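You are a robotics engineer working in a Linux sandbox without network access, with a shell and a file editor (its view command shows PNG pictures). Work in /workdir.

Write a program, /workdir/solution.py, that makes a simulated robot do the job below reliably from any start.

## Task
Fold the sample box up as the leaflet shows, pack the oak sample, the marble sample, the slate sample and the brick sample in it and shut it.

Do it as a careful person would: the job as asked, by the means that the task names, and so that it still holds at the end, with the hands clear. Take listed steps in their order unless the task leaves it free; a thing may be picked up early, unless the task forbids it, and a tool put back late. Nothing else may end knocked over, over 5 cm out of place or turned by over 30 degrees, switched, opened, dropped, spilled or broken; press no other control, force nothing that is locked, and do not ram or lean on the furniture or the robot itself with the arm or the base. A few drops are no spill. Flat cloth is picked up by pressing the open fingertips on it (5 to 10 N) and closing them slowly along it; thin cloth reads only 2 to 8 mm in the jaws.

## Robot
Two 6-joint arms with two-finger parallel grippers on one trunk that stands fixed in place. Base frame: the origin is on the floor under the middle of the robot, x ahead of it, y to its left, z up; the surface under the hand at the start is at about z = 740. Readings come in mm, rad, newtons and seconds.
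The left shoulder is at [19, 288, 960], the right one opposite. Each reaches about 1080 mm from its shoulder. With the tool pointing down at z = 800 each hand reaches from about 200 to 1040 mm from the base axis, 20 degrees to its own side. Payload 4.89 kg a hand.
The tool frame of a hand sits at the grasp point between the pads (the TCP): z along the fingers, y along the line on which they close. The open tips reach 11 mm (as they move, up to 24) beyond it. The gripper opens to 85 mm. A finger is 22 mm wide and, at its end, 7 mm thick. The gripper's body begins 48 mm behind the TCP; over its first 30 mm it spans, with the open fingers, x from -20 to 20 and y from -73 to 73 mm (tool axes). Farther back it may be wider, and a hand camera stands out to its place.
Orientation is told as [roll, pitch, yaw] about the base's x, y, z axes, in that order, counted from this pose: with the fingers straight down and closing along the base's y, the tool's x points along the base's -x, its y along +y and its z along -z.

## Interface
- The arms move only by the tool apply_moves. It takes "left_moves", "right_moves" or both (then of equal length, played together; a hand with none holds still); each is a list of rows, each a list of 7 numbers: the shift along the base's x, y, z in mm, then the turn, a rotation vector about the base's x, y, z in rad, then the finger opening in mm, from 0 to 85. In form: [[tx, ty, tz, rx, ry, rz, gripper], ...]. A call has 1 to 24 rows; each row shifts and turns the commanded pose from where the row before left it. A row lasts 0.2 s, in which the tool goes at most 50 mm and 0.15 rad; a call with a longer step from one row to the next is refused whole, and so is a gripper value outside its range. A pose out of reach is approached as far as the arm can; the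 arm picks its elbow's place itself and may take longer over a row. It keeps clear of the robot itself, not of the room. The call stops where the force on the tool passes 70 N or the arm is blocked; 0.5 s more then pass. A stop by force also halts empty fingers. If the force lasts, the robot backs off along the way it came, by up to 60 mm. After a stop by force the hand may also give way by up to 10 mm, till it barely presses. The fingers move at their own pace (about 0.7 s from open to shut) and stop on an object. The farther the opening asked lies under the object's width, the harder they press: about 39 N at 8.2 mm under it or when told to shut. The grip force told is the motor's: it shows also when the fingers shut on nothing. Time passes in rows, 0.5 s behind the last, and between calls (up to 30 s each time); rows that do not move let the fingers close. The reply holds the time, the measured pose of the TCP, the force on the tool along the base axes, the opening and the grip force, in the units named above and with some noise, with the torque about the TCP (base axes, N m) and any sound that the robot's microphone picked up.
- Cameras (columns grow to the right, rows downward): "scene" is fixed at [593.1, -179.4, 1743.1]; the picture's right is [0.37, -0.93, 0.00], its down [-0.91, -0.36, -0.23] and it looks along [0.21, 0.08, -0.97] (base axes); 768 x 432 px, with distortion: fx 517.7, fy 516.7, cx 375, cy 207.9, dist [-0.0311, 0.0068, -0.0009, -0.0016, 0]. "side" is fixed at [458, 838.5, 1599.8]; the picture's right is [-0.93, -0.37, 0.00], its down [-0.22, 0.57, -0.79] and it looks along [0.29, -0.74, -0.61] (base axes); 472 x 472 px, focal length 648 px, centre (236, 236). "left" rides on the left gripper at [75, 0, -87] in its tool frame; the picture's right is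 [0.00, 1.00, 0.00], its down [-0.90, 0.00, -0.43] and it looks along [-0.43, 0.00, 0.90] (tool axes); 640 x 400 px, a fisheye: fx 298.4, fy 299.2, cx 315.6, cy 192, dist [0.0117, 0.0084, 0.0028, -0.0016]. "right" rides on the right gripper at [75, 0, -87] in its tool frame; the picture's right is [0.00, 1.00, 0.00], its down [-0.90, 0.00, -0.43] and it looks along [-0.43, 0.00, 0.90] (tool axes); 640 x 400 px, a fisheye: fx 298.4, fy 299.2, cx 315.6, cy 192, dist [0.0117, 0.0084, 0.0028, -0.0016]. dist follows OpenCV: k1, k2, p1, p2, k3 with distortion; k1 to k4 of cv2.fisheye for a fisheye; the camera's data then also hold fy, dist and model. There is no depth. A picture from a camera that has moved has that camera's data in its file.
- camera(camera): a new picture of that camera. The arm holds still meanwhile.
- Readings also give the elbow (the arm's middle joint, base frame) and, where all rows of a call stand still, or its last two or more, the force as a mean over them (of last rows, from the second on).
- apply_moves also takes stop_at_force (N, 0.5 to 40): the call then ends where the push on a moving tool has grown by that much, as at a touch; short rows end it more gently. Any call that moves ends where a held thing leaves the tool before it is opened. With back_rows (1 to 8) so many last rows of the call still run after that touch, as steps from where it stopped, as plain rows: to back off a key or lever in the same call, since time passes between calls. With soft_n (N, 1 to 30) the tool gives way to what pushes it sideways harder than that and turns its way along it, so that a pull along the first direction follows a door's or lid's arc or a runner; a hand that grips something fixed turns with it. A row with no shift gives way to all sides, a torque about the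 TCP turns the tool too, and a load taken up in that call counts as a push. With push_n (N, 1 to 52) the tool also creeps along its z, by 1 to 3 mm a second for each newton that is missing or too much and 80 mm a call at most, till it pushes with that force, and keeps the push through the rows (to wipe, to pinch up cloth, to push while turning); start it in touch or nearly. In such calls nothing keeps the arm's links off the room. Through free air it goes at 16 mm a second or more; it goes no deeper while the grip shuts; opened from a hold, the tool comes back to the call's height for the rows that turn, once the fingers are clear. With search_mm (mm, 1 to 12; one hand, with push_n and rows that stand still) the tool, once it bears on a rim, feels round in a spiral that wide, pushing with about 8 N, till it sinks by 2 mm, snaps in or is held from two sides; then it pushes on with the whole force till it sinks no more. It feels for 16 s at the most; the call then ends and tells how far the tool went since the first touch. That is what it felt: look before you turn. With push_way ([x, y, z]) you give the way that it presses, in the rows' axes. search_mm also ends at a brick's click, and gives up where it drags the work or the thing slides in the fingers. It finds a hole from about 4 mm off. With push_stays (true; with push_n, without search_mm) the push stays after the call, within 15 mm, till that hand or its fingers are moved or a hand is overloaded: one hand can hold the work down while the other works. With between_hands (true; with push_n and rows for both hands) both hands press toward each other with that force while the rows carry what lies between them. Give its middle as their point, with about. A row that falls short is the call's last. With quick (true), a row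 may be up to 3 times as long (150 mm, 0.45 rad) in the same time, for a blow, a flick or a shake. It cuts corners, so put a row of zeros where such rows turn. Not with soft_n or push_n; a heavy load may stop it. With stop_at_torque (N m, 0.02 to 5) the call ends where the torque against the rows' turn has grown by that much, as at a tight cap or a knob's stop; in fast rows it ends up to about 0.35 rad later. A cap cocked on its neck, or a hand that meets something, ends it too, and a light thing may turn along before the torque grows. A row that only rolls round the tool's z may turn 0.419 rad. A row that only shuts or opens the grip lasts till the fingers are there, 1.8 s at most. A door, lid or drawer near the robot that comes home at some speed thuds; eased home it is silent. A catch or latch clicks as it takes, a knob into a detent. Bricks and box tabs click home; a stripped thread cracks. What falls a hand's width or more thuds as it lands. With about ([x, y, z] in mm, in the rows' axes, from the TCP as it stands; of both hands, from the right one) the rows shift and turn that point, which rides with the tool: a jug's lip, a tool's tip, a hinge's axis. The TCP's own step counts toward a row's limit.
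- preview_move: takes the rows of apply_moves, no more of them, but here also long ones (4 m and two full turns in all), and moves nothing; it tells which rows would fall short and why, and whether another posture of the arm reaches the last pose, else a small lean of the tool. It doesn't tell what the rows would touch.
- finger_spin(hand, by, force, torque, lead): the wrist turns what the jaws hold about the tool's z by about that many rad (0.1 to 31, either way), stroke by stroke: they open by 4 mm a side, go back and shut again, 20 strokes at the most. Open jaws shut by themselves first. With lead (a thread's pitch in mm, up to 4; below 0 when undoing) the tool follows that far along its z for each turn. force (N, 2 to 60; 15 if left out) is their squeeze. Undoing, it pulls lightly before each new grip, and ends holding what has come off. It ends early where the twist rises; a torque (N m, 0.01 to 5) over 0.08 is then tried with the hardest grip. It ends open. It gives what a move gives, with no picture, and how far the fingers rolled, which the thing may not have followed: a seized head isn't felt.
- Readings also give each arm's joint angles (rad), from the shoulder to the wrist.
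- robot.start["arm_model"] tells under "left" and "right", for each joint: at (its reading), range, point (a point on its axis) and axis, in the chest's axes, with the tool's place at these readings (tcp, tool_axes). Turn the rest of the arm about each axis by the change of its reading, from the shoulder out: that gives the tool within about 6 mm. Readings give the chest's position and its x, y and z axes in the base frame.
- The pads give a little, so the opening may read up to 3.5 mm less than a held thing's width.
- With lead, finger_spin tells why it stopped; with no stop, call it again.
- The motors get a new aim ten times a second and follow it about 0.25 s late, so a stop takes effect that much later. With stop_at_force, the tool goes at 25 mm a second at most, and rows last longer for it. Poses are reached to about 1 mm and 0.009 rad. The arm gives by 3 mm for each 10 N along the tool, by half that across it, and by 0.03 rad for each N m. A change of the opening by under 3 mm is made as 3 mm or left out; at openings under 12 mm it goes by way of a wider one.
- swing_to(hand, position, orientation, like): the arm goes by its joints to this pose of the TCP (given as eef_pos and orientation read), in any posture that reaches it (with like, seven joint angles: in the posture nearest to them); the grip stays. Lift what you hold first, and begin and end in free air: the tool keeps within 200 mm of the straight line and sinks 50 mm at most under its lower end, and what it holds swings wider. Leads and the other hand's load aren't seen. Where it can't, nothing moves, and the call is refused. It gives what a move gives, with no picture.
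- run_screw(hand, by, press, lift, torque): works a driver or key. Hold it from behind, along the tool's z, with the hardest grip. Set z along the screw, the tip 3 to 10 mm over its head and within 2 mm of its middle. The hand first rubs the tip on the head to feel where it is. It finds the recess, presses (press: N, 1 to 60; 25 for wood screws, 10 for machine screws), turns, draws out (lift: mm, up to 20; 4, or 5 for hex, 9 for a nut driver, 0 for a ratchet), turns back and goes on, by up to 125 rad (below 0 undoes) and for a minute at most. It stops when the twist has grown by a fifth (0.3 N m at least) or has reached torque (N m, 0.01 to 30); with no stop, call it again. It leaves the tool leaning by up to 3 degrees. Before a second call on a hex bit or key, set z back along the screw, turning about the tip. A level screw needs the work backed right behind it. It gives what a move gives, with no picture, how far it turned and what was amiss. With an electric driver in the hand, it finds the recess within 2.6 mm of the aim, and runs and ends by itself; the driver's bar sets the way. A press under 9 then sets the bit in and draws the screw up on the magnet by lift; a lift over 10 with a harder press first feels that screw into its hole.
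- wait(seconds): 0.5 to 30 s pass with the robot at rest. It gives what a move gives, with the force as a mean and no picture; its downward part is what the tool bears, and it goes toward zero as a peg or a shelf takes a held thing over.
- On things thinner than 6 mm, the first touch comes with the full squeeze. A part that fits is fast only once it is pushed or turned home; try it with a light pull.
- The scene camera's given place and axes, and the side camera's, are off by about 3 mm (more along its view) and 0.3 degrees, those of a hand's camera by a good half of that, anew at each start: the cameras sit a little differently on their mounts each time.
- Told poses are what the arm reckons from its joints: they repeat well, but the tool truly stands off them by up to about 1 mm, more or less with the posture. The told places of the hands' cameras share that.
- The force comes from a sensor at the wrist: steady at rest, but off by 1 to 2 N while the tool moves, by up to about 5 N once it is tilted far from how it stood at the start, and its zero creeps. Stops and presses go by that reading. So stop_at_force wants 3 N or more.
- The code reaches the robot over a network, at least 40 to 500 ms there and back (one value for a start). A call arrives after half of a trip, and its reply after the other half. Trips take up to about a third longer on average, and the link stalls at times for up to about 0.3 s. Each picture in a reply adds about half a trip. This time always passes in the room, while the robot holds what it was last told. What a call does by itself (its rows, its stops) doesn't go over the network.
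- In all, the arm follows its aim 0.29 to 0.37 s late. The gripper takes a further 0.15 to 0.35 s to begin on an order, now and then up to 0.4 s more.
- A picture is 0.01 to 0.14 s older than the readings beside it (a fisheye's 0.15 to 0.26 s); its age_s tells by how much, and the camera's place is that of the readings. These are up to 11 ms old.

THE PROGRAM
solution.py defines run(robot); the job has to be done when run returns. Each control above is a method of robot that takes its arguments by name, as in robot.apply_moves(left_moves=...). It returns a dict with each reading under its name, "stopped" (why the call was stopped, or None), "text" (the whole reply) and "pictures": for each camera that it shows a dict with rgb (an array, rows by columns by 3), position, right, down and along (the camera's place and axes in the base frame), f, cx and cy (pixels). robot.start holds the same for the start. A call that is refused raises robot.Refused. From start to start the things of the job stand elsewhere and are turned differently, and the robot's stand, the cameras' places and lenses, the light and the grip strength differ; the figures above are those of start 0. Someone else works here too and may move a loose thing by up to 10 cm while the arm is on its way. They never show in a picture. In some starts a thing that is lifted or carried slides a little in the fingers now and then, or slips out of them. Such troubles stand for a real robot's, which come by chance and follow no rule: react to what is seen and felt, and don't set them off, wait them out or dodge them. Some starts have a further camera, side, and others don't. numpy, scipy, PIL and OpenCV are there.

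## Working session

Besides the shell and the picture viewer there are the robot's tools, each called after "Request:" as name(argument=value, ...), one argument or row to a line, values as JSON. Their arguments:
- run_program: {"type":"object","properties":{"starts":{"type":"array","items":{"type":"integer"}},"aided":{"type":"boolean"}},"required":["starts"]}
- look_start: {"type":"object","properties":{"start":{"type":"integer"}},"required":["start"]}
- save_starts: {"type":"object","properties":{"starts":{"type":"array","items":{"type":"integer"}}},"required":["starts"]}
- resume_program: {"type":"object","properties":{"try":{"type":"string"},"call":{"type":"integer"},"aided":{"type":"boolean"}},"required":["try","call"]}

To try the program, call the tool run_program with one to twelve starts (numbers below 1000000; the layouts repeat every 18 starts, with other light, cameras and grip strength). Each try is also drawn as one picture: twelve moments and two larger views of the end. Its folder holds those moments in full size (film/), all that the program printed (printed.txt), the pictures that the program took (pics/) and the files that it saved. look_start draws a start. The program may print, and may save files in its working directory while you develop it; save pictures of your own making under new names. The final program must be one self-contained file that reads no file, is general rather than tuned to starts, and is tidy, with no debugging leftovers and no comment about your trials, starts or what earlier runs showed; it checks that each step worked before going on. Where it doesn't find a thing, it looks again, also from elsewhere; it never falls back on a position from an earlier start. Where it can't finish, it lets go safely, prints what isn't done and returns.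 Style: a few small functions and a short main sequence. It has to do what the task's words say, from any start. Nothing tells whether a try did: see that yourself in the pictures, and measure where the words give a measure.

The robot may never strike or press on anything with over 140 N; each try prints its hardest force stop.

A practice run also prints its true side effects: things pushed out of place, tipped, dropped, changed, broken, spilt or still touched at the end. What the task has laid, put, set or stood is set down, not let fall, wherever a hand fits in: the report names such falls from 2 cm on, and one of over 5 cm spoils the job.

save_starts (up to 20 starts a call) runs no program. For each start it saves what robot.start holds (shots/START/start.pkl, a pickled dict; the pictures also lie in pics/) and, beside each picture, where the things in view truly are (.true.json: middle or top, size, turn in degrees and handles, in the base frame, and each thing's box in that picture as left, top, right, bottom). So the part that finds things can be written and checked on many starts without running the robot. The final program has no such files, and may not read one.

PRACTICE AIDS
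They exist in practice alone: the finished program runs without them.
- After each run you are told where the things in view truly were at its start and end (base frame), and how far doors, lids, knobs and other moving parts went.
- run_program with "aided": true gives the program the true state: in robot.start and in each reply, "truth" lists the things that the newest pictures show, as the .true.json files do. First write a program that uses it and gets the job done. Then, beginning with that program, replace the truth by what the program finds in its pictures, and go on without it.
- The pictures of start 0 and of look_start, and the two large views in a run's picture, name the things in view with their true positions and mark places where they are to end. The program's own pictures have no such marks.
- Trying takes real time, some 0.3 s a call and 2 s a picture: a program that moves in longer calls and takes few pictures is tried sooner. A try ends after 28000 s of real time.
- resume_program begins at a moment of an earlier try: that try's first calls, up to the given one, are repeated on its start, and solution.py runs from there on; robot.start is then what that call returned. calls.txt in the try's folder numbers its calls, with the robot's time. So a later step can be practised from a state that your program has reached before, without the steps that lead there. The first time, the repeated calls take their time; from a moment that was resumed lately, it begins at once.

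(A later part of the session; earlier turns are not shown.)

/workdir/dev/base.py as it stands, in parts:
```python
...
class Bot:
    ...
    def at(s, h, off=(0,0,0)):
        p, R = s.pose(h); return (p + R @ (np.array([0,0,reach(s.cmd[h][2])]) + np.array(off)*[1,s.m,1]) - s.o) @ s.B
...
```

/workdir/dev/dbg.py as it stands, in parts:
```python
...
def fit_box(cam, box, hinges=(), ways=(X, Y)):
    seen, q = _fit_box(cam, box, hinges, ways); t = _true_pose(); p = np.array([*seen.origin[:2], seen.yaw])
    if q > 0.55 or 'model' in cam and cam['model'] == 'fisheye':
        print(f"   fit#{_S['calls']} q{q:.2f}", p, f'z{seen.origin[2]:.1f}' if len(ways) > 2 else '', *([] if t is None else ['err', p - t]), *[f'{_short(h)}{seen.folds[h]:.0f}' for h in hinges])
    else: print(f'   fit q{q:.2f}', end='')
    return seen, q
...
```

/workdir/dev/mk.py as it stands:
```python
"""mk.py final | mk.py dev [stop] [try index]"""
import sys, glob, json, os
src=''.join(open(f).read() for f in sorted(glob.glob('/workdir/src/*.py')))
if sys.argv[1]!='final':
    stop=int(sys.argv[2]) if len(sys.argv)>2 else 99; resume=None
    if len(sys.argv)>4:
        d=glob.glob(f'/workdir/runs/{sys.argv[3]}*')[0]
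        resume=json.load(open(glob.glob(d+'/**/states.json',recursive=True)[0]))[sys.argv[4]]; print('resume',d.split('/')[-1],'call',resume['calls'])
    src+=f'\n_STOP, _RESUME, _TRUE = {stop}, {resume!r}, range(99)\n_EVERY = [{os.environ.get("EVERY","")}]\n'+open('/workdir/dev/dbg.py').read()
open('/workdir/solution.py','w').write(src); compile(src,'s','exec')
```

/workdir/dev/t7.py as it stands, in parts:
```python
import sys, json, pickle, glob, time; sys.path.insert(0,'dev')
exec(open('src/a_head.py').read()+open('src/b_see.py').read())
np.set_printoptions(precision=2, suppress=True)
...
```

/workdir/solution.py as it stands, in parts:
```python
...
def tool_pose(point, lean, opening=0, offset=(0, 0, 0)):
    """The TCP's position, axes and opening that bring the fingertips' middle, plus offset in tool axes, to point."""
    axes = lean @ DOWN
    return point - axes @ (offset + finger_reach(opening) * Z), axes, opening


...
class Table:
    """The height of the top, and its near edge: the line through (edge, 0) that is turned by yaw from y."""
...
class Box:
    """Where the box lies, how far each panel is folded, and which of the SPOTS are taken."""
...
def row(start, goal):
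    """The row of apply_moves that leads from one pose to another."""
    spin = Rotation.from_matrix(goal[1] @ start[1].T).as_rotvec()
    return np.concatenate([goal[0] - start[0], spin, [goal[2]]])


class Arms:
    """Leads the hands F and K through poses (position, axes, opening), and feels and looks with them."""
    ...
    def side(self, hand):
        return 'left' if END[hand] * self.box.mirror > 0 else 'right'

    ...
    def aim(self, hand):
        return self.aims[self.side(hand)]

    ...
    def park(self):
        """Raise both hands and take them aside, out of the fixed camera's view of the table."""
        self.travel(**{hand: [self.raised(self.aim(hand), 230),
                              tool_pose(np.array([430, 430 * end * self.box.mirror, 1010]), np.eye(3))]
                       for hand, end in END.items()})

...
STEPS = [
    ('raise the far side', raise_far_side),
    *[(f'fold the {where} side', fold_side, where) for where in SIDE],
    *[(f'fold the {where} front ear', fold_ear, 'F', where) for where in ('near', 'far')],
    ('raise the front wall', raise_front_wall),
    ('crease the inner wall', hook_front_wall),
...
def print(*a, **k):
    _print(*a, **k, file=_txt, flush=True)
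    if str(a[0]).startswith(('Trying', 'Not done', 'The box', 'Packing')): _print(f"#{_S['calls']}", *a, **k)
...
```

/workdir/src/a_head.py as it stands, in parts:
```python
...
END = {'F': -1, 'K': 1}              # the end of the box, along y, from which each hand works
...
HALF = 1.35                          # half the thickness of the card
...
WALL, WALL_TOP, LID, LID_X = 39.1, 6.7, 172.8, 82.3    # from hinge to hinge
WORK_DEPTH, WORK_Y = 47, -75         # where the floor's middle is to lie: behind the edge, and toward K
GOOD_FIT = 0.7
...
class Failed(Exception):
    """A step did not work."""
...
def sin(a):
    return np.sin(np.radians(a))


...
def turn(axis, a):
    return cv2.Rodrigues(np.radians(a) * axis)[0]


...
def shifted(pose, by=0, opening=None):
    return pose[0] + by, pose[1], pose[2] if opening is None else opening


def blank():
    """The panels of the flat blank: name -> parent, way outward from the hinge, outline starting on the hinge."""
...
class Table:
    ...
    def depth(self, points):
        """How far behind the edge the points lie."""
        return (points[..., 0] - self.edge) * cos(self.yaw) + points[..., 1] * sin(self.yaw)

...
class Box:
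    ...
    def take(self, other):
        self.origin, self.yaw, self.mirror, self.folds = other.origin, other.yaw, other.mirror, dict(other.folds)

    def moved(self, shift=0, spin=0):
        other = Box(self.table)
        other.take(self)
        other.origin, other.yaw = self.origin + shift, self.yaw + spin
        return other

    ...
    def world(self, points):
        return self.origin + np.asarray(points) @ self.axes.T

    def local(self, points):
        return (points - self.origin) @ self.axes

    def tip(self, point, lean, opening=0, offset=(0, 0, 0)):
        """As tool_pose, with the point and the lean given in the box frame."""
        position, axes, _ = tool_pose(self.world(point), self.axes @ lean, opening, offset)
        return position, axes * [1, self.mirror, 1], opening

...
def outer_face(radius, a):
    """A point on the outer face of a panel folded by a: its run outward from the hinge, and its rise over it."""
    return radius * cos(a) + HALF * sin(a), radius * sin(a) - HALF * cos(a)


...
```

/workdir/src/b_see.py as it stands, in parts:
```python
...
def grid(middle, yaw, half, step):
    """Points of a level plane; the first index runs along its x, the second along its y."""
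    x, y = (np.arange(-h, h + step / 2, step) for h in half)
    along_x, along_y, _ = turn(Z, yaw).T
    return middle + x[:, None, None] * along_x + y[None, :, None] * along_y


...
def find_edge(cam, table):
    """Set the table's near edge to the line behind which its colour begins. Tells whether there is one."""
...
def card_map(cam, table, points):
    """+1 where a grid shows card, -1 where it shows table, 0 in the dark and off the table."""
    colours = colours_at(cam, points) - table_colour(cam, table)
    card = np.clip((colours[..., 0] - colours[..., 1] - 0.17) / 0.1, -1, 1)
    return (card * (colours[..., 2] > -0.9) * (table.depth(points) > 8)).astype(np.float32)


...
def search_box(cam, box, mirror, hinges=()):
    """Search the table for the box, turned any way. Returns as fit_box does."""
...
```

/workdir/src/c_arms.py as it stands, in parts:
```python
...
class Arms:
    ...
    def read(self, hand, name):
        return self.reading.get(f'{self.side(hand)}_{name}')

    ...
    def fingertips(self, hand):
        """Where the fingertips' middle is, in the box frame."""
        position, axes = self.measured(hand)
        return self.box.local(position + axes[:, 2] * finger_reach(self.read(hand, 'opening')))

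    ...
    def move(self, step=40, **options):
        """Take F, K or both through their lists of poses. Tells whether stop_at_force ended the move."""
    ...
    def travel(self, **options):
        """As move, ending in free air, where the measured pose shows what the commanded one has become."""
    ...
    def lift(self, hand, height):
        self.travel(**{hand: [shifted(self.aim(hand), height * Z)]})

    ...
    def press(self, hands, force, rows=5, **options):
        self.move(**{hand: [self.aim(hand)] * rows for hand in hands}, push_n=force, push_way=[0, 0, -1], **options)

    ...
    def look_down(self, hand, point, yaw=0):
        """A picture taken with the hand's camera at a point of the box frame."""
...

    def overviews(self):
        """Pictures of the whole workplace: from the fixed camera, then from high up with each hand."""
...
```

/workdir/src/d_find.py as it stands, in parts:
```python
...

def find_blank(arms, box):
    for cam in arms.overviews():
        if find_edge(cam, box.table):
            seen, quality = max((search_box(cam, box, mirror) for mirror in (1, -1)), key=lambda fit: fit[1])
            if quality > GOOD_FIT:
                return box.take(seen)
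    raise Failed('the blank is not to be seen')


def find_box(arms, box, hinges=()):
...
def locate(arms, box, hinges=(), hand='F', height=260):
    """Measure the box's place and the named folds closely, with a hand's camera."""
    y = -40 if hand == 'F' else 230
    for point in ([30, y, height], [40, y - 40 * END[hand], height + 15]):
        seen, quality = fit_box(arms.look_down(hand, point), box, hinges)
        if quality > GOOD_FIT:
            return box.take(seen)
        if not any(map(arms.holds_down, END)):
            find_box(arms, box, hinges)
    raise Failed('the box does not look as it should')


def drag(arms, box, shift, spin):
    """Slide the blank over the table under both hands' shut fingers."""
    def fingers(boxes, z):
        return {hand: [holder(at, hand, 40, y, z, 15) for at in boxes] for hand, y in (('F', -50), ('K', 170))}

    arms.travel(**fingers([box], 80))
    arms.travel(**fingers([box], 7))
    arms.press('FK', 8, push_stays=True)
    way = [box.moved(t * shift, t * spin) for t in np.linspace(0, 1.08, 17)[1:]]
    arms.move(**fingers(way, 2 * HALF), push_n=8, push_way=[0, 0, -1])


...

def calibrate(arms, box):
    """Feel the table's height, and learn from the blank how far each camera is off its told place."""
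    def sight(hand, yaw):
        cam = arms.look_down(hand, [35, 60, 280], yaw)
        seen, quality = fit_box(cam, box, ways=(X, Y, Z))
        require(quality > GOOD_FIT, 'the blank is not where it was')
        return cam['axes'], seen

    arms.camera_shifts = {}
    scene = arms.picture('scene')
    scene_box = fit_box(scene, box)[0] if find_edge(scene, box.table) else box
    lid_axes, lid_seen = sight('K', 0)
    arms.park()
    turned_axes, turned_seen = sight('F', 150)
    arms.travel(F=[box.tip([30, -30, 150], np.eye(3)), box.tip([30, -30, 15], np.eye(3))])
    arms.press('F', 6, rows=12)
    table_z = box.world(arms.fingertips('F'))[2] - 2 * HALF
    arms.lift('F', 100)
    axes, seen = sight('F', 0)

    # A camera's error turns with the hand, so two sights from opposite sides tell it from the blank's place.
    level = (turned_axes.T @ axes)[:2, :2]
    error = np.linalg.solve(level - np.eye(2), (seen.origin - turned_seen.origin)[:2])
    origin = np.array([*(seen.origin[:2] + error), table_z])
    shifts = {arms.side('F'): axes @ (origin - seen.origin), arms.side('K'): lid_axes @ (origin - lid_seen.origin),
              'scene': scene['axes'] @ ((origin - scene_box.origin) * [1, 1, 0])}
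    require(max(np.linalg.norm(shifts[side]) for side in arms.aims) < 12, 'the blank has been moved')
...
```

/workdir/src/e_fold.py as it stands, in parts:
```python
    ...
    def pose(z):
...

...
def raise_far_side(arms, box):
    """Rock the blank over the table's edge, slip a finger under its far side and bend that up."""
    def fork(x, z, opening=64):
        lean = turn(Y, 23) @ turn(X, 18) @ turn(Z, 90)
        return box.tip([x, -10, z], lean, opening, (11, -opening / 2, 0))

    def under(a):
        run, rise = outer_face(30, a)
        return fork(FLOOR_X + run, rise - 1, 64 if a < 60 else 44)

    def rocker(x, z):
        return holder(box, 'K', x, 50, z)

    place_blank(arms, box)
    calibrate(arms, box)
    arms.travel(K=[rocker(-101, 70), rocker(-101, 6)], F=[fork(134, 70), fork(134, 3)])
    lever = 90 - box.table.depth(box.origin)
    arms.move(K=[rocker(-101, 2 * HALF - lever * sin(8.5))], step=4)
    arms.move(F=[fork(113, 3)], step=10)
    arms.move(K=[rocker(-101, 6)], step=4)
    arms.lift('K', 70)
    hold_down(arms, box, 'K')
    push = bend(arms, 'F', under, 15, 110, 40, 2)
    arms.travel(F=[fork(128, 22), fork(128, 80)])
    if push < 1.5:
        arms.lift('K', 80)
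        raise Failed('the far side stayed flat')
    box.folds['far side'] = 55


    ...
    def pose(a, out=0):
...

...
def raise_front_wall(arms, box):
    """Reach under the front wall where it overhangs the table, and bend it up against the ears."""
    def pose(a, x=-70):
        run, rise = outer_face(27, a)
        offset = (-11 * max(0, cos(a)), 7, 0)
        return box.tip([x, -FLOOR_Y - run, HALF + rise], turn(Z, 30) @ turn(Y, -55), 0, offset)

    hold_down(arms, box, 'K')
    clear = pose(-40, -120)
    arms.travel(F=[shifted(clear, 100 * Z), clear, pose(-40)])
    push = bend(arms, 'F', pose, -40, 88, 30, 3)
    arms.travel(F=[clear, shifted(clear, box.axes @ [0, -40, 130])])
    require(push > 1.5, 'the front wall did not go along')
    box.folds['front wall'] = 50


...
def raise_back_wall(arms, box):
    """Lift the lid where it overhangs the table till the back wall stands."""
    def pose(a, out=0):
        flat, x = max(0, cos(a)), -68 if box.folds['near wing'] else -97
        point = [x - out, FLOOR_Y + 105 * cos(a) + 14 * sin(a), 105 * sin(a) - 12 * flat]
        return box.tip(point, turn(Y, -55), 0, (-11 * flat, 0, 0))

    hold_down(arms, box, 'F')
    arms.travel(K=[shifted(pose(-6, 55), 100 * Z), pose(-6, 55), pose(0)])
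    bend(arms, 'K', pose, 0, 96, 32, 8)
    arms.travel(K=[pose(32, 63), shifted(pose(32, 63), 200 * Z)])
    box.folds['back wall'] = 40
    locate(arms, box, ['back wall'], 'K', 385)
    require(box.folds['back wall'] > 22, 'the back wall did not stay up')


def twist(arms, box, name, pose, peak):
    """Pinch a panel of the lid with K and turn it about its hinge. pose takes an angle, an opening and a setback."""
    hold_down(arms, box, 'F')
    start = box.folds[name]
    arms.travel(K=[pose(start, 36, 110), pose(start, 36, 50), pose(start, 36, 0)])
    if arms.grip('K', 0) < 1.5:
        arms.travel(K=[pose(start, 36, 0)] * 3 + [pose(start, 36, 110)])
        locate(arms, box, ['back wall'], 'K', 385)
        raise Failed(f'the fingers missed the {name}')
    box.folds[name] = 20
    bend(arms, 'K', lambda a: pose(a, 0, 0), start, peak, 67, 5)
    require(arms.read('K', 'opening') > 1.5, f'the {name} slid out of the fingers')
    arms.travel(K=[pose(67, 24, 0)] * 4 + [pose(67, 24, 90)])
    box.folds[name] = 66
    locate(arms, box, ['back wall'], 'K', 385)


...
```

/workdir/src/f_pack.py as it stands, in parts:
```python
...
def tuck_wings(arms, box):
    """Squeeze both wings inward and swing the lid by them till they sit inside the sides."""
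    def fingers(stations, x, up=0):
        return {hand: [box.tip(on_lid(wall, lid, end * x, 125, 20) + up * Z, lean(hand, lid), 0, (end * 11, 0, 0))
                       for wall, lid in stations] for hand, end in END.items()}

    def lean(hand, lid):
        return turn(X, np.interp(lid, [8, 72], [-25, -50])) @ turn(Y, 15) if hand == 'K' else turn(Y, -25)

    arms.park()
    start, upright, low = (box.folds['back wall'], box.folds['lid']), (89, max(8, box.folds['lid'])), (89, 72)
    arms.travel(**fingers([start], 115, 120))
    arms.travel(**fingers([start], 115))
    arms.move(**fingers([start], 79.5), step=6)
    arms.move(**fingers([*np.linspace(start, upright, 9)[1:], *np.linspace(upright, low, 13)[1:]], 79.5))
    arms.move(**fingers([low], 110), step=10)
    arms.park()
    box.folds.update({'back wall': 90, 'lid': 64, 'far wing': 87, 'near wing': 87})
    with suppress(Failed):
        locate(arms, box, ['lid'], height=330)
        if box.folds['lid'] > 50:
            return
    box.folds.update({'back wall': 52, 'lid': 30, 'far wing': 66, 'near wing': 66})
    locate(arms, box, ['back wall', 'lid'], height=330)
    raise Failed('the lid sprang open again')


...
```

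View /workdir/v/ov.png

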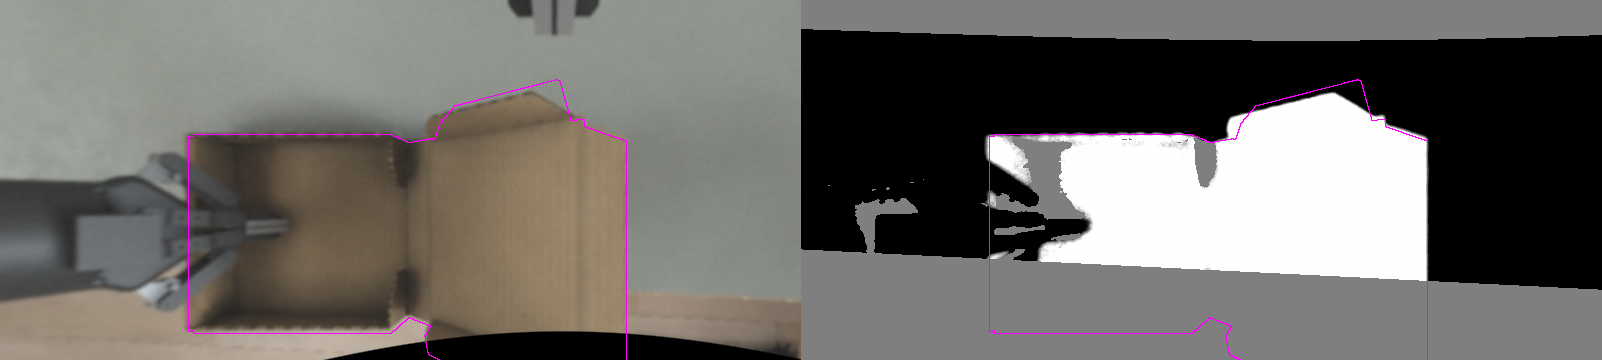

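```bash
cd /workdir && python3 - <<'E'
p='src/d_find.py'; s=open(p).read()
s=s.replace('''def find_blank(arms, box):
    for cam in arms.overviews():
        if find_edge(cam, box.table):
            seen, quality = max((search_box(cam, box, mirror) for mirror in (1, -1)), key=lambda fit: fit[1])
            if quality > GOOD_FIT:
                return box.take(seen)
''','''def find_blank(arms, box):
    """Find the table's edge and the flat blank. Returns the picture that shows them."""
    for cam in arms.overviews():
        if find_edge(cam, box.table):
            seen, quality = max((search_box(cam, box, mirror) for mirror in (1, -1)), key=lambda fit: fit[1])
            if quality > GOOD_FIT:
                box.take(seen)
                return cam
''')
s=s.replace('''    y = -40 if hand == 'F' else 230
    for point in ([30, y, height], [40, y - 40 * END[hand], height + 15]):
        seen, quality = fit_box(arms.look_down(hand, point), box, hinges)
''','''    y, ways = (-40, (X, Y)) if hand == 'F' else (230, (X,))    # F hides the front wall from K
    for point in ([30, y, height], [40, y - 40 * END[hand], height + 15]):
        seen, quality = fit_box(arms.look_down(hand, point), box, hinges, ways)
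''')
old=s[s.index('def drag'):s.index('def calibrate')]
new='''def feel_table(arms, box):
    """The table's height, from a light press on the blank."""
    arms.travel(F=[box.tip([10, -110, 150], np.eye(3)), box.tip([10, -110, 15], np.eye(3))])
    arms.press('F', 6, rows=12)
    height = box.world(arms.fingertips('F'))[2] - 2 * HALF
    arms.lift('F', 100)
    return height


def drag(arms, box, cam, shift, spin):
    """Slide the blank with a fingertip in a notch at each end, or on the card where the notch is not free."""
    def fingertip(hand, at, gap, z):
        x, y = NOTCH[hand]
        s = 1 if goal.local(box.world([0, y, 0]))[0] > 0 else -1
        notch = grid(box.world([x + 24, y + 12 * END[hand], 0]), box.yaw, (18, 14), 2)
        if s > 0 and card_map(cam, box.table, notch).mean() > -0.8:
            gap = -35
        return at.tip([s * (x + gap), y + END[hand] * gap, z], turn(Y, -8 * s), 0, (11 * s, 0, 0))

    def fingers(*stations):
        return {hand: [fingertip(hand, *station) for station in stations] for hand in END}

    goal = box.moved(shift, spin)
    way = [(box.moved(t * shift, t * spin), 0, -0.5) for t in np.linspace(0, 1, 7)]
    arms.travel(**fingers((box, 12, 80), (box, 12, 8)))
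    arms.move(**fingers((box, 12, -0.5)), step=3)
    arms.move(**fingers(*way), step=12)
    arms.travel(**fingers((goal, 6, 5), (goal, 6, 80)))


def place_blank(arms, box, depth, slack):
    """Bring the blank square to the table's edge, with its near side and part of its floor hanging over."""
    for _ in range(6):
        cam = find_blank(arms, box)
        shift, spin = box.table.point(depth, WORK_Y * box.mirror) - box.origin, box.table.yaw - box.yaw
        if max(abs(box.table.depth(box.origin) - depth) / 3, abs(shift[1]) / 7, abs(spin) / 1.5) < slack:
            return
        share = min(1, 35 / max(abs(spin), 1))
        drag(arms, box, cam, share * shift, share * spin)
    raise Failed('the blank does not stay at the edge')


'''
s=s.replace(old,new)
s=s.replace('''    arms.travel(F=[box.tip([30, -30, 150], np.eye(3)), box.tip([30, -30, 15], np.eye(3))])
    arms.press('F', 6, rows=12)
    table_z = box.world(arms.fingertips('F'))[2] - 2 * HALF
    arms.lift('F', 100)
''','''    table_z = feel_table(arms, box)
''')
s+='''

def bring_to_edge(arms, box):
    find_blank(arms, box)
    box.table.z = feel_table(arms, box)
    place_blank(arms, box, WORK_DEPTH + 15, 6)
    calibrate(arms, box)
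    place_blank(arms, box, WORK_DEPTH, 1)
    locate(arms, box)
'''
open(p,'w').write(s)

p='src/a_head.py'; s=open(p).read()
s=s.replace("WORK_DEPTH, WORK_Y = 47, -75 ","NOTCH = {'F': (84, -146.5), 'K': (82.3, 302)}          # where a fingertip catches the blank's outline\nWORK_DEPTH, WORK_Y = 43, -75 ")
open(p,'w').write(s)

p='src/e_fold.py'; s=open(p).read()
s=s.replace("lean = turn(Y, 23) @ turn(X, 18) @ turn(Z, 90)","lean = turn(Y, 28) @ turn(X, 25) @ turn(Z, 90)")
s=s.replace("""        run, rise = outer_face(30, a)
        return fork(""","""        run, rise = outer_face(25, a)
        return fork(""")
s=s.replace("""    place_blank(arms, box)
    calibrate(arms, box)
    arms.travel(K=[rocker""","""    bring_to_edge(arms, box)
    arms.travel(K=[rocker""")
s=s.replace("lever * sin(8.5)","lever * sin(10)").replace("F=[fork(113, 3)]","F=[fork(110, 3)]")
s=s.replace("return box.tip(point, turn(Y, -55), 0, (-11 * flat, 0, 0))","return box.tip(point, turn(Z, -30) @ turn(Y, -55), 0, (-11 * flat, 0, 0))")
s=s.replace("shifted(pose(-6, 55), 100 * Z), pose(-6, 55)","shifted(pose(-6, 42), 100 * Z), pose(-6, 42)").replace("pose(32, 63), shifted(pose(32, 63), 200 * Z)","pose(32, 45), shifted(pose(32, 45), 200 * Z)")
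open(p,'w').write(s)

p='src/f_pack.py'; s=open(p).read()
s=s.replace("""lean(hand, lid), 0, (end * 11, 0, 0))""","""lean(hand, wall + lid), 0, (end * 11, 0, 0))""")
s=s.replace("""    def lean(hand, lid):
        return turn(X, np.interp(lid, [8, 72], [-25, -50])) @ turn(Y, 15) if hand == 'K' else turn(Y, -25)
""","""    def lean(hand, swing):
        if hand == 'K':
            return turn(X, np.interp(swing, [97, 161], [-25, -50])) @ turn(Y, 15)
        return turn(X, np.interp(swing, [40, 97], [20, 0])) @ turn(Y, -25)
""")
s=s.replace("fingers([start], 115, 120)","fingers([start], 115, 90)")
open(p,'w').write(s)
E
grep -n "F=\[fork(128" src/e_fold.py; sed -n 1,40p dev/base.py | head -5; grep -rn "preview" dev/*.py | head -5; grep -h "preview" runs/*/calls.txt | head -2
```

```text
61:    arms.travel(F=[fork(128, 22), fork(128, 80)])
import numpy as np, cv2, json
from scipy.spatial.transform import Rotation as Rot
np.set_printoptions(precision=1, suppress=True, linewidth=160)
R0 = np.diag([-1.0, 1.0, -1.0])
def rv(v): return Rot.from_rotvec(v).as_matrix()
```

```bash
cd /workdir && cat > dev/prev.py <<'E'


# ======== preview of all steps ========
import re as _re
class Dry(Arms):
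    def __init__(s, box): s.box=box; s.aims={k:tool_pose(np.array([430,y,1010.]),np.eye(3)) for k,y in (('left',430),('right',-430))}; s.reading={}; s.seq=[]; s.held=set(); s.clicks=1
    def move(s, step=40, **o):
        ways={h:o.pop(h) for h in END if h in o}
        for h in ways: s.held.discard(h); s.held |= {h} if o.get('push_stays') else set()
        for goals in zip(*ways.values()):
            for h,g in zip(ways,goals): s.aims[s.side(h)]=g
            s.seq.append(dict(s.aims))
    def measured(s,h): return s.aim(h)[:2]
    def read(s,h,n): return {'opening':max(s.aim(h)[2],9),'still pressing with':h in s.held}.get(n)
    def feel(s,*a): return np.zeros(3)
    def picture(s,c): return dict(position=np.zeros(3), axes=np.eye(3))
require=lambda *a:None
find_box=find_blank=lambda *a:None
card_map=lambda *a:-np.ones(1)
find_edge=lambda *a:False
fit_box=lambda cam,box,*a,**k:(box,1)
feel_table_=feel_table
def bring_to_edge(arms, box):
    feel_table(arms, box)
    drag(arms, box.moved(20*X), None, -20*X, 0); arms.park()
    arms.look_down('K',[55,60,280],0); arms.park(); arms.look_down('F',[55,60,280],150); feel_table(arms, box); arms.look_down('F',[55,60,280],0); arms.park(); locate(arms, box)
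def run(robot):
    real=Arms(robot,Box(Table())); real.park(); home=dict(real.aims); shown=0
    for edge,dy,yaw,m in CASES:
        box=Box(Table()); box.table.edge=edge; box.mirror=m; box.yaw=yaw; box.origin=box.table.point(WORK_DEPTH+3,(WORK_Y+dy)*m); arms=Dry(box)
        for i,(title,f,*a) in enumerate(STEPS):
            if f is pack: box.taken=[1]; arms.park(); continue
            arms.seq=[dict(arms.aims)]; f(arms,box,*a)
            if i not in WHICH: continue
            seq=[arms.seq[0]]
            for st in arms.seq[1:]:
                if any(np.linalg.norm(row(seq[-1][k],st[k])[:3])>12 or np.linalg.norm(row(seq[-1][k],st[k])[3:6])>.1 for k in st): seq.append(st)
            j=0
            while j<len(seq):
                n=min(22,len(seq)-j)
                while True:
                    lead={k:(seq[j][k][0]*[1,1,0]+[0,0,max(1000,seq[j][k][0][2])],*seq[j][k][1:]) for k in home}
                    part=[home,lead]+seq[j:j+n]
                    rows={f'{k}_moves':[row(p[k],q[k]).tolist() for p,q in zip(part,part[1:])] for k in home}
                    try: rep=robot.preview_move(**rows); break
                    except robot.Refused as e:
                        if n<3: print('refused',e); return
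                        n=n*2//3
                t=rep['text']
                if shown<1: print('TEXT',t[:600]); shown+=1
                bad=[l for l in t.split('\n') if 'short' in l or 'meet' in l or 'near' in l or 'out of' in l]
                if bad:
                    r=int((_re.findall(r'rows? (\d+)',bad[0]) or [1])[0]); st=part[min(r,len(part)-1)]
                    print((edge,dy,yaw,m),i,title,f'j{j}',' '.join(bad)[:260],[np.round(box.local(st[arms.side(h)][0])).tolist() for h in 'FK'])
                j+=n
E
cat > dev/mkprev.sh <<'E'
#!/bin/bash
cd /workdir; cat src/*.py dev/prev.py > solution.py; echo "CASES=$1" >> solution.py; echo "WHICH=${2:-range(99)}" >> solution.py
E
chmod +x dev/mkprev.sh; dev/mkprev.sh "[(590,0,0,1),(660,0,0,1)]"
```

```text
(no output)
```

Request:
run_program(
  starts=[0],
  aided=true,
)

```text
start 0: the program crashed; ended at 3 s after 1 calls; force stops 0; side effects: none; picture: runs/038_start0/film.png
truly, at the start (base frame, mm): sample box middle [753.0, -121.0, 741.0], turned -12.0 degrees; oak sample middle [950.0, -18.0, 753.0], turned -87.0 degrees; sample box inside top [753.0, -119.0, 743.0], turned -12.0 degrees; marble sample middle [950.0, -97.0, 753.0], turned -94.0 degrees; slate sample middle [949.0, -176.0, 753.0], turned -92.0 degrees; brick sample middle [948.0, -255.0, 753.0], turned -85.0 degrees; sample box left lid wing middle [705.0, 115.0, 741.0], turned to 0.0 degrees (shut 90.0, open 0.0); sample box left back ear middle [673.0, 9.0, 741.0], turned to 0.0 degrees (shut 90.0, open 0.0); sample box lid middle [799.0, 92.0, 741.0], turned to 0.0 degrees (shut 90.0, open 0.0); sample box left side middle [649.0, -99.0, 741.0], turned to 0.0 degrees (shut 90.0, open 0.0); sample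 box back wall middle [776.0, -12.0, 741.0], turned to -0.0 degrees (shut 90.0, open 0.0); sample box lid flap middle [820.0, 191.0, 741.0], turned to 0.0 degrees (shut 90.0, open 0.0); sample box inner wall middle [720.0, -274.0, 741.0], turned to 0.0 degrees (shut 90.0, open 0.0); sample box wall top middle [725.0, -252.0, 741.0], turned to 0.0 degrees (shut 90.0, open 0.0); sample box front wall middle [730.0, -230.0, 741.0], turned to -0.0 degrees (shut 90.0, open 0.0); sample box left front ear middle [626.0, -208.0, 741.0], turned to 0.0 degrees (shut 90.0, open 0.0)
truly, at the end (base frame, mm): sample box middle [753.0, -121.0, 741.0], turned -12.0 degrees; oak sample middle [950.0, -18.0, 753.0], turned -87.0 degrees; sample box inside top [753.0, -119.0, 743.0], turned -12.0 degrees; marble sample middle [950.0, -97.0, 753.0], turned -94.0 degrees; slate sample middle [949.0, -176.0, 753.0], turned -92.0 degrees; brick sample middle [948.0, -255.0, 753.0], turned -85.0 degrees; sample box left front ear middle [626.0, -208.0, 741.0], turned to 0.0 degrees (shut 90.0, open 0.0); sample box inner wall middle [720.0, -274.0, 741.0], turned to 0.0 degrees (shut 90.0, open 0.0)
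truly, parts that move: sample box left lid wing turns from 90 (shut) to 0 (open) degrees: 0 at the start, 0 to 0 on the way, 0 at the end; sample box left back ear turns from 90 (shut) to 0 (open) degrees: 0 at the start, 0 to 0 on the way, 0 at the end; sample box lid turns from 90 (shut) to 0 (open) degrees: 0 at the start, 0 to 0 on the way, 0 at the end; sample box left side turns from 90 (shut) to 0 (open) degrees: 0 at the start, 0 to 0 on the way, 0 at the end; sample box back wall turns from 90 (shut) to 0 (open) degrees: -0 at the start, -0 to -0 on the way, -0 at the end; sample box lid flap turns from 90 (shut) to 0 (open) degrees: 0 at the start, 0 to 0 on the way, 0 at the end; sample box inner wall turns from 90 (shut) to 0 (open) degrees: 0 at the start, 0 to 0 on the way, 0 at the end; sample box wall top turns from 90 (shut) to 0 (open) degrees: 0 at the start, 0 to 0 on the way, 0 at the end
Traceback (most recent call last):
  File "solution.py", line 1062, in run
    arms.seq=[dict(arms.aims)]; f(arms,box,*a)
                                ~^^^^^^^^^^^^^
  File "solution.py", line 628, in raise_far_side
    raise Failed('the far side stayed flat')
<run_path>.Failed: the far side stayed flat
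```

```bash
cd /workdir && sed -i 's/    def feel(s,\*a): return np.zeros(3)/    def feel(s,*a): return np.random.randn(3)*1e3/; s/return {.opening.:max(s.aim(h)\[2\],9),/return {"opening":9,/' dev/prev.py && dev/mkprev.sh "[(590,0,0,1),(660,0,0,1)]" && cat > /tmp/t.py <<'E'
exec(open('/workdir/solution.py').read())
class R:
    Refused=KeyError
    start={f'{s}_{k}':v for s in ('left','right') for k,v in (('eef_pos',[500,0,1000]),('orientation',[0,0,0]))}; start['text']=''; start['stopped']=None; n=0
    def apply_moves(s,**k): return s.start
    def preview_move(s,**k): R.n+=1; return s.start
run(R()); print(R.n)
E
python3 /tmp/t.py
```

```text
TEXT 
54
```

Request:
run_program(
  starts=[0],
  aided=true,
)

```text
start 0: the program ran to its end; ended at 16 s after 55 calls; force stops 0; side effects: none; picture: runs/039_start0/film.png
truly, at the start (base frame, mm): sample box middle [753.0, -121.0, 741.0], turned -12.0 degrees; oak sample middle [950.0, -18.0, 753.0], turned -87.0 degrees; sample box inside top [753.0, -119.0, 743.0], turned -12.0 degrees; marble sample middle [950.0, -97.0, 753.0], turned -94.0 degrees; slate sample middle [949.0, -176.0, 753.0], turned -92.0 degrees; brick sample middle [948.0, -255.0, 753.0], turned -85.0 degrees; sample box left lid wing middle [705.0, 115.0, 741.0], turned to 0.0 degrees (shut 90.0, open 0.0); sample box left back ear middle [673.0, 9.0, 741.0], turned to 0.0 degrees (shut 90.0, open 0.0); sample box lid middle [799.0, 92.0, 741.0], turned to 0.0 degrees (shut 90.0, open 0.0); sample box left side middle [649.0, -99.0, 741.0], turned to 0.0 degrees (shut 90.0, open 0.0); sample box back wall middle [776.0, -12.0, 741.0], turned to -0.0 degrees (shut 90.0, open 0.0); sample box lid flap middle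 [820.0, 191.0, 741.0], turned to 0.0 degrees (shut 90.0, open 0.0); sample box inner wall middle [720.0, -274.0, 741.0], turned to 0.0 degrees (shut 90.0, open 0.0); sample box wall top middle [725.0, -252.0, 741.0], turned to 0.0 degrees (shut 90.0, open 0.0); sample box front wall middle [730.0, -230.0, 741.0], turned to -0.0 degrees (shut 90.0, open 0.0); sample box left front ear middle [626.0, -208.0, 741.0], turned to 0.0 degrees (shut 90.0, open 0.0)
truly, at the end (base frame, mm): sample box middle [753.0, -121.0, 741.0], turned -12.0 degrees; oak sample middle [950.0, -18.0, 753.0], turned -87.0 degrees; sample box inside top [753.0, -119.0, 743.0], turned -12.0 degrees; marble sample middle [950.0, -97.0, 753.0], turned -94.0 degrees; slate sample middle [949.0, -176.0, 753.0], turned -92.0 degrees; brick sample middle [948.0, -255.0, 753.0], turned -85.0 degrees; sample box left front ear middle [626.0, -208.0, 741.0], turned to 0.0 degrees (shut 90.0, open 0.0); sample box inner wall middle [720.0, -274.0, 741.0], turned to 0.0 degrees (shut 90.0, open 0.0)
truly, parts that move: sample box left lid wing turns from 90 (shut) to 0 (open) degrees: 0 at the start, 0 to 0 on the way, 0 at the end; sample box left back ear turns from 90 (shut) to 0 (open) degrees: 0 at the start, 0 to 0 on the way, 0 at the end; sample box lid turns from 90 (shut) to 0 (open) degrees: 0 at the start, 0 to 0 on the way, 0 at the end; sample box left side turns from 90 (shut) to 0 (open) degrees: 0 at the start, 0 to 0 on the way, 0 at the end; sample box back wall turns from 90 (shut) to 0 (open) degrees: -0 at the start, -0 to -0 on the way, -0 at the end; sample box lid flap turns from 90 (shut) to 0 (open) degrees: 0 at the start, 0 to 0 on the way, 0 at the end; sample box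 inner wall turns from 90 (shut) to 0 (open) degrees: 0 at the start, 0 to 0 on the way, 0 at the end; sample box wall top turns from 90 (shut) to 0 (open) degrees: 0 at the start, 0 to 0 on the way, 0 at the end
TEXT every row is in reach
(660, 0, 0, 1) 0 raise the far side j0 left hand would fall short: row 13, 14 (row 13: joint 3 at its end (1 is at the shoulder); short by 11.0 mm and 0.0 rad; another posture of the arm reaches the last pose) right hand would fall short: row 21 (row 21: joint 3 at its end (1 is at the shoulder); s [[-276.0, -355.0, 294.0], [117.0, 60.0, 183.0]]
(660, 0, 0, 1) 0 raise the far side j22 right hand would fall short: row 1, 2 (row 1: joint 3 at its end (1 is at the shoulder); short by 21.0 mm and 0.07 rad; another posture of the arm reaches the last pose) [[116.0, -8.0, 260.0], [-101.0, 54.0, 260.0]]
(660, 0, 0, 1) 1 fold the far side j0 right hand would fall short: row 1, 2 (row 1: joint 3 at its end (1 is at the shoulder); short by 16.0 mm and 0.052 rad; another posture of the arm reaches the last pose) [[110.0, -8.0, 260.0], [5.0, 54.0, 260.0]]
```

```bash
cd /workdir && dev/mkprev.sh "[(570,0,0,1),(570,0,0,-1),(600,15,5,1),(600,15,-5,1),(600,-15,5,1),(600,-15,-5,1),(600,15,5,-1),(600,-15,-5,-1),(650,15,5,1),(650,15,-5,1),(650,-15,5,1),(650,-15,-5,1),(650,0,0,-1)]" && sed -i "s/if bad:/if bad and not ('row 1, 2 (' in t and i<2 or 'joint 3' in t and i==0):/; s/' '.join(bad)\[:260\]/' '.join(bad).replace('hand would fall short','').replace(' (1 is at the shoulder)','')[:150]/" solution.py
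```

```text
(no output)
```

Request:
run_program(
  starts=[0],
  aided=true,
)

```text
start 0: the program ran to its end; ended at 85 s after 352 calls; force stops 0; side effects: none; picture: runs/040_start0/film.png
truly, at the start (base frame, mm): sample box middle [753.0, -121.0, 741.0], turned -12.0 degrees; oak sample middle [950.0, -18.0, 753.0], turned -87.0 degrees; sample box inside top [753.0, -119.0, 743.0], turned -12.0 degrees; marble sample middle [950.0, -97.0, 753.0], turned -94.0 degrees; slate sample middle [949.0, -176.0, 753.0], turned -92.0 degrees; brick sample middle [948.0, -255.0, 753.0], turned -85.0 degrees; sample box left lid wing middle [705.0, 115.0, 741.0], turned to 0.0 degrees (shut 90.0, open 0.0); sample box left back ear middle [673.0, 9.0, 741.0], turned to 0.0 degrees (shut 90.0, open 0.0); sample box lid middle [799.0, 92.0, 741.0], turned to 0.0 degrees (shut 90.0, open 0.0); sample box left side middle [649.0, -99.0, 741.0], turned to 0.0 degrees (shut 90.0, open 0.0); sample box back wall middle [776.0, -12.0, 741.0], turned to -0.0 degrees (shut 90.0, open 0.0); sample box lid flap middle [820.0, 191.0, 741.0], turned to 0.0 degrees (shut 90.0, open 0.0); sample box inner wall middle [720.0, -274.0, 741.0], turned to 0.0 degrees (shut 90.0, open 0.0); sample box wall top middle [725.0, -252.0, 741.0], turned to 0.0 degrees (shut 90.0, open 0.0); sample box front wall middle [730.0, -230.0, 741.0], turned to -0.0 degrees (shut 90.0, open 0.0); sample box left front ear middle [626.0, -208.0, 741.0], turned to 0.0 degrees (shut 90.0, open 0.0)
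truly, at the end (base frame, mm): sample box middle [753.0, -121.0, 741.0], turned -12.0 degrees; oak sample middle [950.0, -18.0, 753.0], turned -87.0 degrees; sample box inside top [753.0, -119.0, 743.0], turned -12.0 degrees; marble sample middle [950.0, -97.0, 753.0], turned -94.0 degrees; slate sample middle [949.0, -176.0, 753.0], turned -92.0 degrees; brick sample middle [948.0, -255.0, 753.0], turned -85.0 degrees; sample box left front ear middle [626.0, -208.0, 741.0], turned to 0.0 degrees (shut 90.0, open 0.0); sample box inner wall middle [720.0, -274.0, 741.0], turned to 0.0 degrees (shut 90.0, open 0.0)
truly, parts that move: sample box left lid wing turns from 90 (shut) to 0 (open) degrees: 0 at the start, 0 to 0 on the way, 0 at the end; sample box left back ear turns from 90 (shut) to 0 (open) degrees: 0 at the start, 0 to 0 on the way, 0 at the end; sample box lid turns from 90 (shut) to 0 (open) degrees: 0 at the start, 0 to 0 on the way, 0 at the end; sample box left side turns from 90 (shut) to 0 (open) degrees: 0 at the start, 0 to 0 on the way, 0 at the end; sample box back wall turns from 90 (shut) to 0 (open) degrees: -0 at the start, -0 to -0 on the way, -0 at the end; sample box lid flap turns from 90 (shut) to 0 (open) degrees: 0 at the start, 0 to 0 on the way, 0 at the end; sample box inner wall turns from 90 (shut) to 0 (open) degrees: 0 at the start, 0 to 0 on the way, 0 at the end; sample box wall top turns from 90 (shut) to 0 (open) degrees: 0 at the start, 0 to 0 on the way, 0 at the end
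TEXT every row is in reach
(570, 0, 0, 1) 5 raise the front wall j0 right : row 12 (row 12: the arm would meet the robot's body; short by 106.0 mm and 0.0 rad; another posture of the arm reaches the last pose) [[-138.0, -170.0, 120.0], [5.0, 54.0, 27.0]]
(570, 0, 0, -1) 5 raise the front wall j0 left : row 12 (row 12: the arm would meet the robot's body; short by 106.0 mm and 0.0 rad; another posture of the arm reaches the last pose) [[-138.0, -170.0, 120.0], [5.0, 54.0, 27.0]]
(650, 15, -5, 1) 13 fold the far wing j0 left : row 3, 4 (row 3: joint 3 at its end; short by 28.0 mm and 0.192 rad; another posture of the arm reaches the last pose) [[5.0, -40.0, 29.0], [148.0, 321.0, 194.0]]
(650, 15, -5, 1) 21 tuck the wings in j22 left : row 1 (row 1: joint 3 at its end; short by 7.0 mm and 0.017 rad; another posture of the arm reaches the last pose) [[-130.0, -33.0, 260.0], [127.0, -17.0, 260.0]]
(650, -15, -5, 1) 13 fold the far wing j0 left : row 3, 4 (row 3: joint 3 at its end; short by 29.0 mm and 0.192 rad; another posture of the arm reaches the last pose) [[5.0, -40.0, 29.0], [148.0, 321.0, 194.0]]
(650, -15, -5, 1) 21 tuck the wings in j22 left : row 1, 2 (row 1: joint 3 at its end; short by 19.0 mm and 0.017 rad; another posture of the arm reaches the last pose) [[-130.0, -33.0, 260.0], [127.0, -17.0, 260.0]]
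(650, 0, 0, -1) 1 fold the far side j0 left : row 1 (row 1: joint 3 at its end; short by 8.0 mm and 0.017 rad; another posture of the arm reaches the last pose) [[110.0, -8.0, 260.0], [5.0, 54.0, 260.0]]
```

```bash
cd /workdir && python3 - <<'E'
p='src/e_fold.py'; s=open(p).read()
s=s.replace("clear = pose(-40, -120)","clear = pose(-40, -113)").replace("box.axes @ [0, -40, 130]","box.axes @ [10, -70, 110]")
s=s.replace("pose(start, 36, 110), pose(start, 36, 50)","pose(start, 36, 85), pose(start, 36, 50)").replace("[pose(start, 36, 110)])","[pose(start, 36, 85)])")
open(p,'w').write(s)
E
python3 dev/mk.py dev
```

```text
(no output)
```

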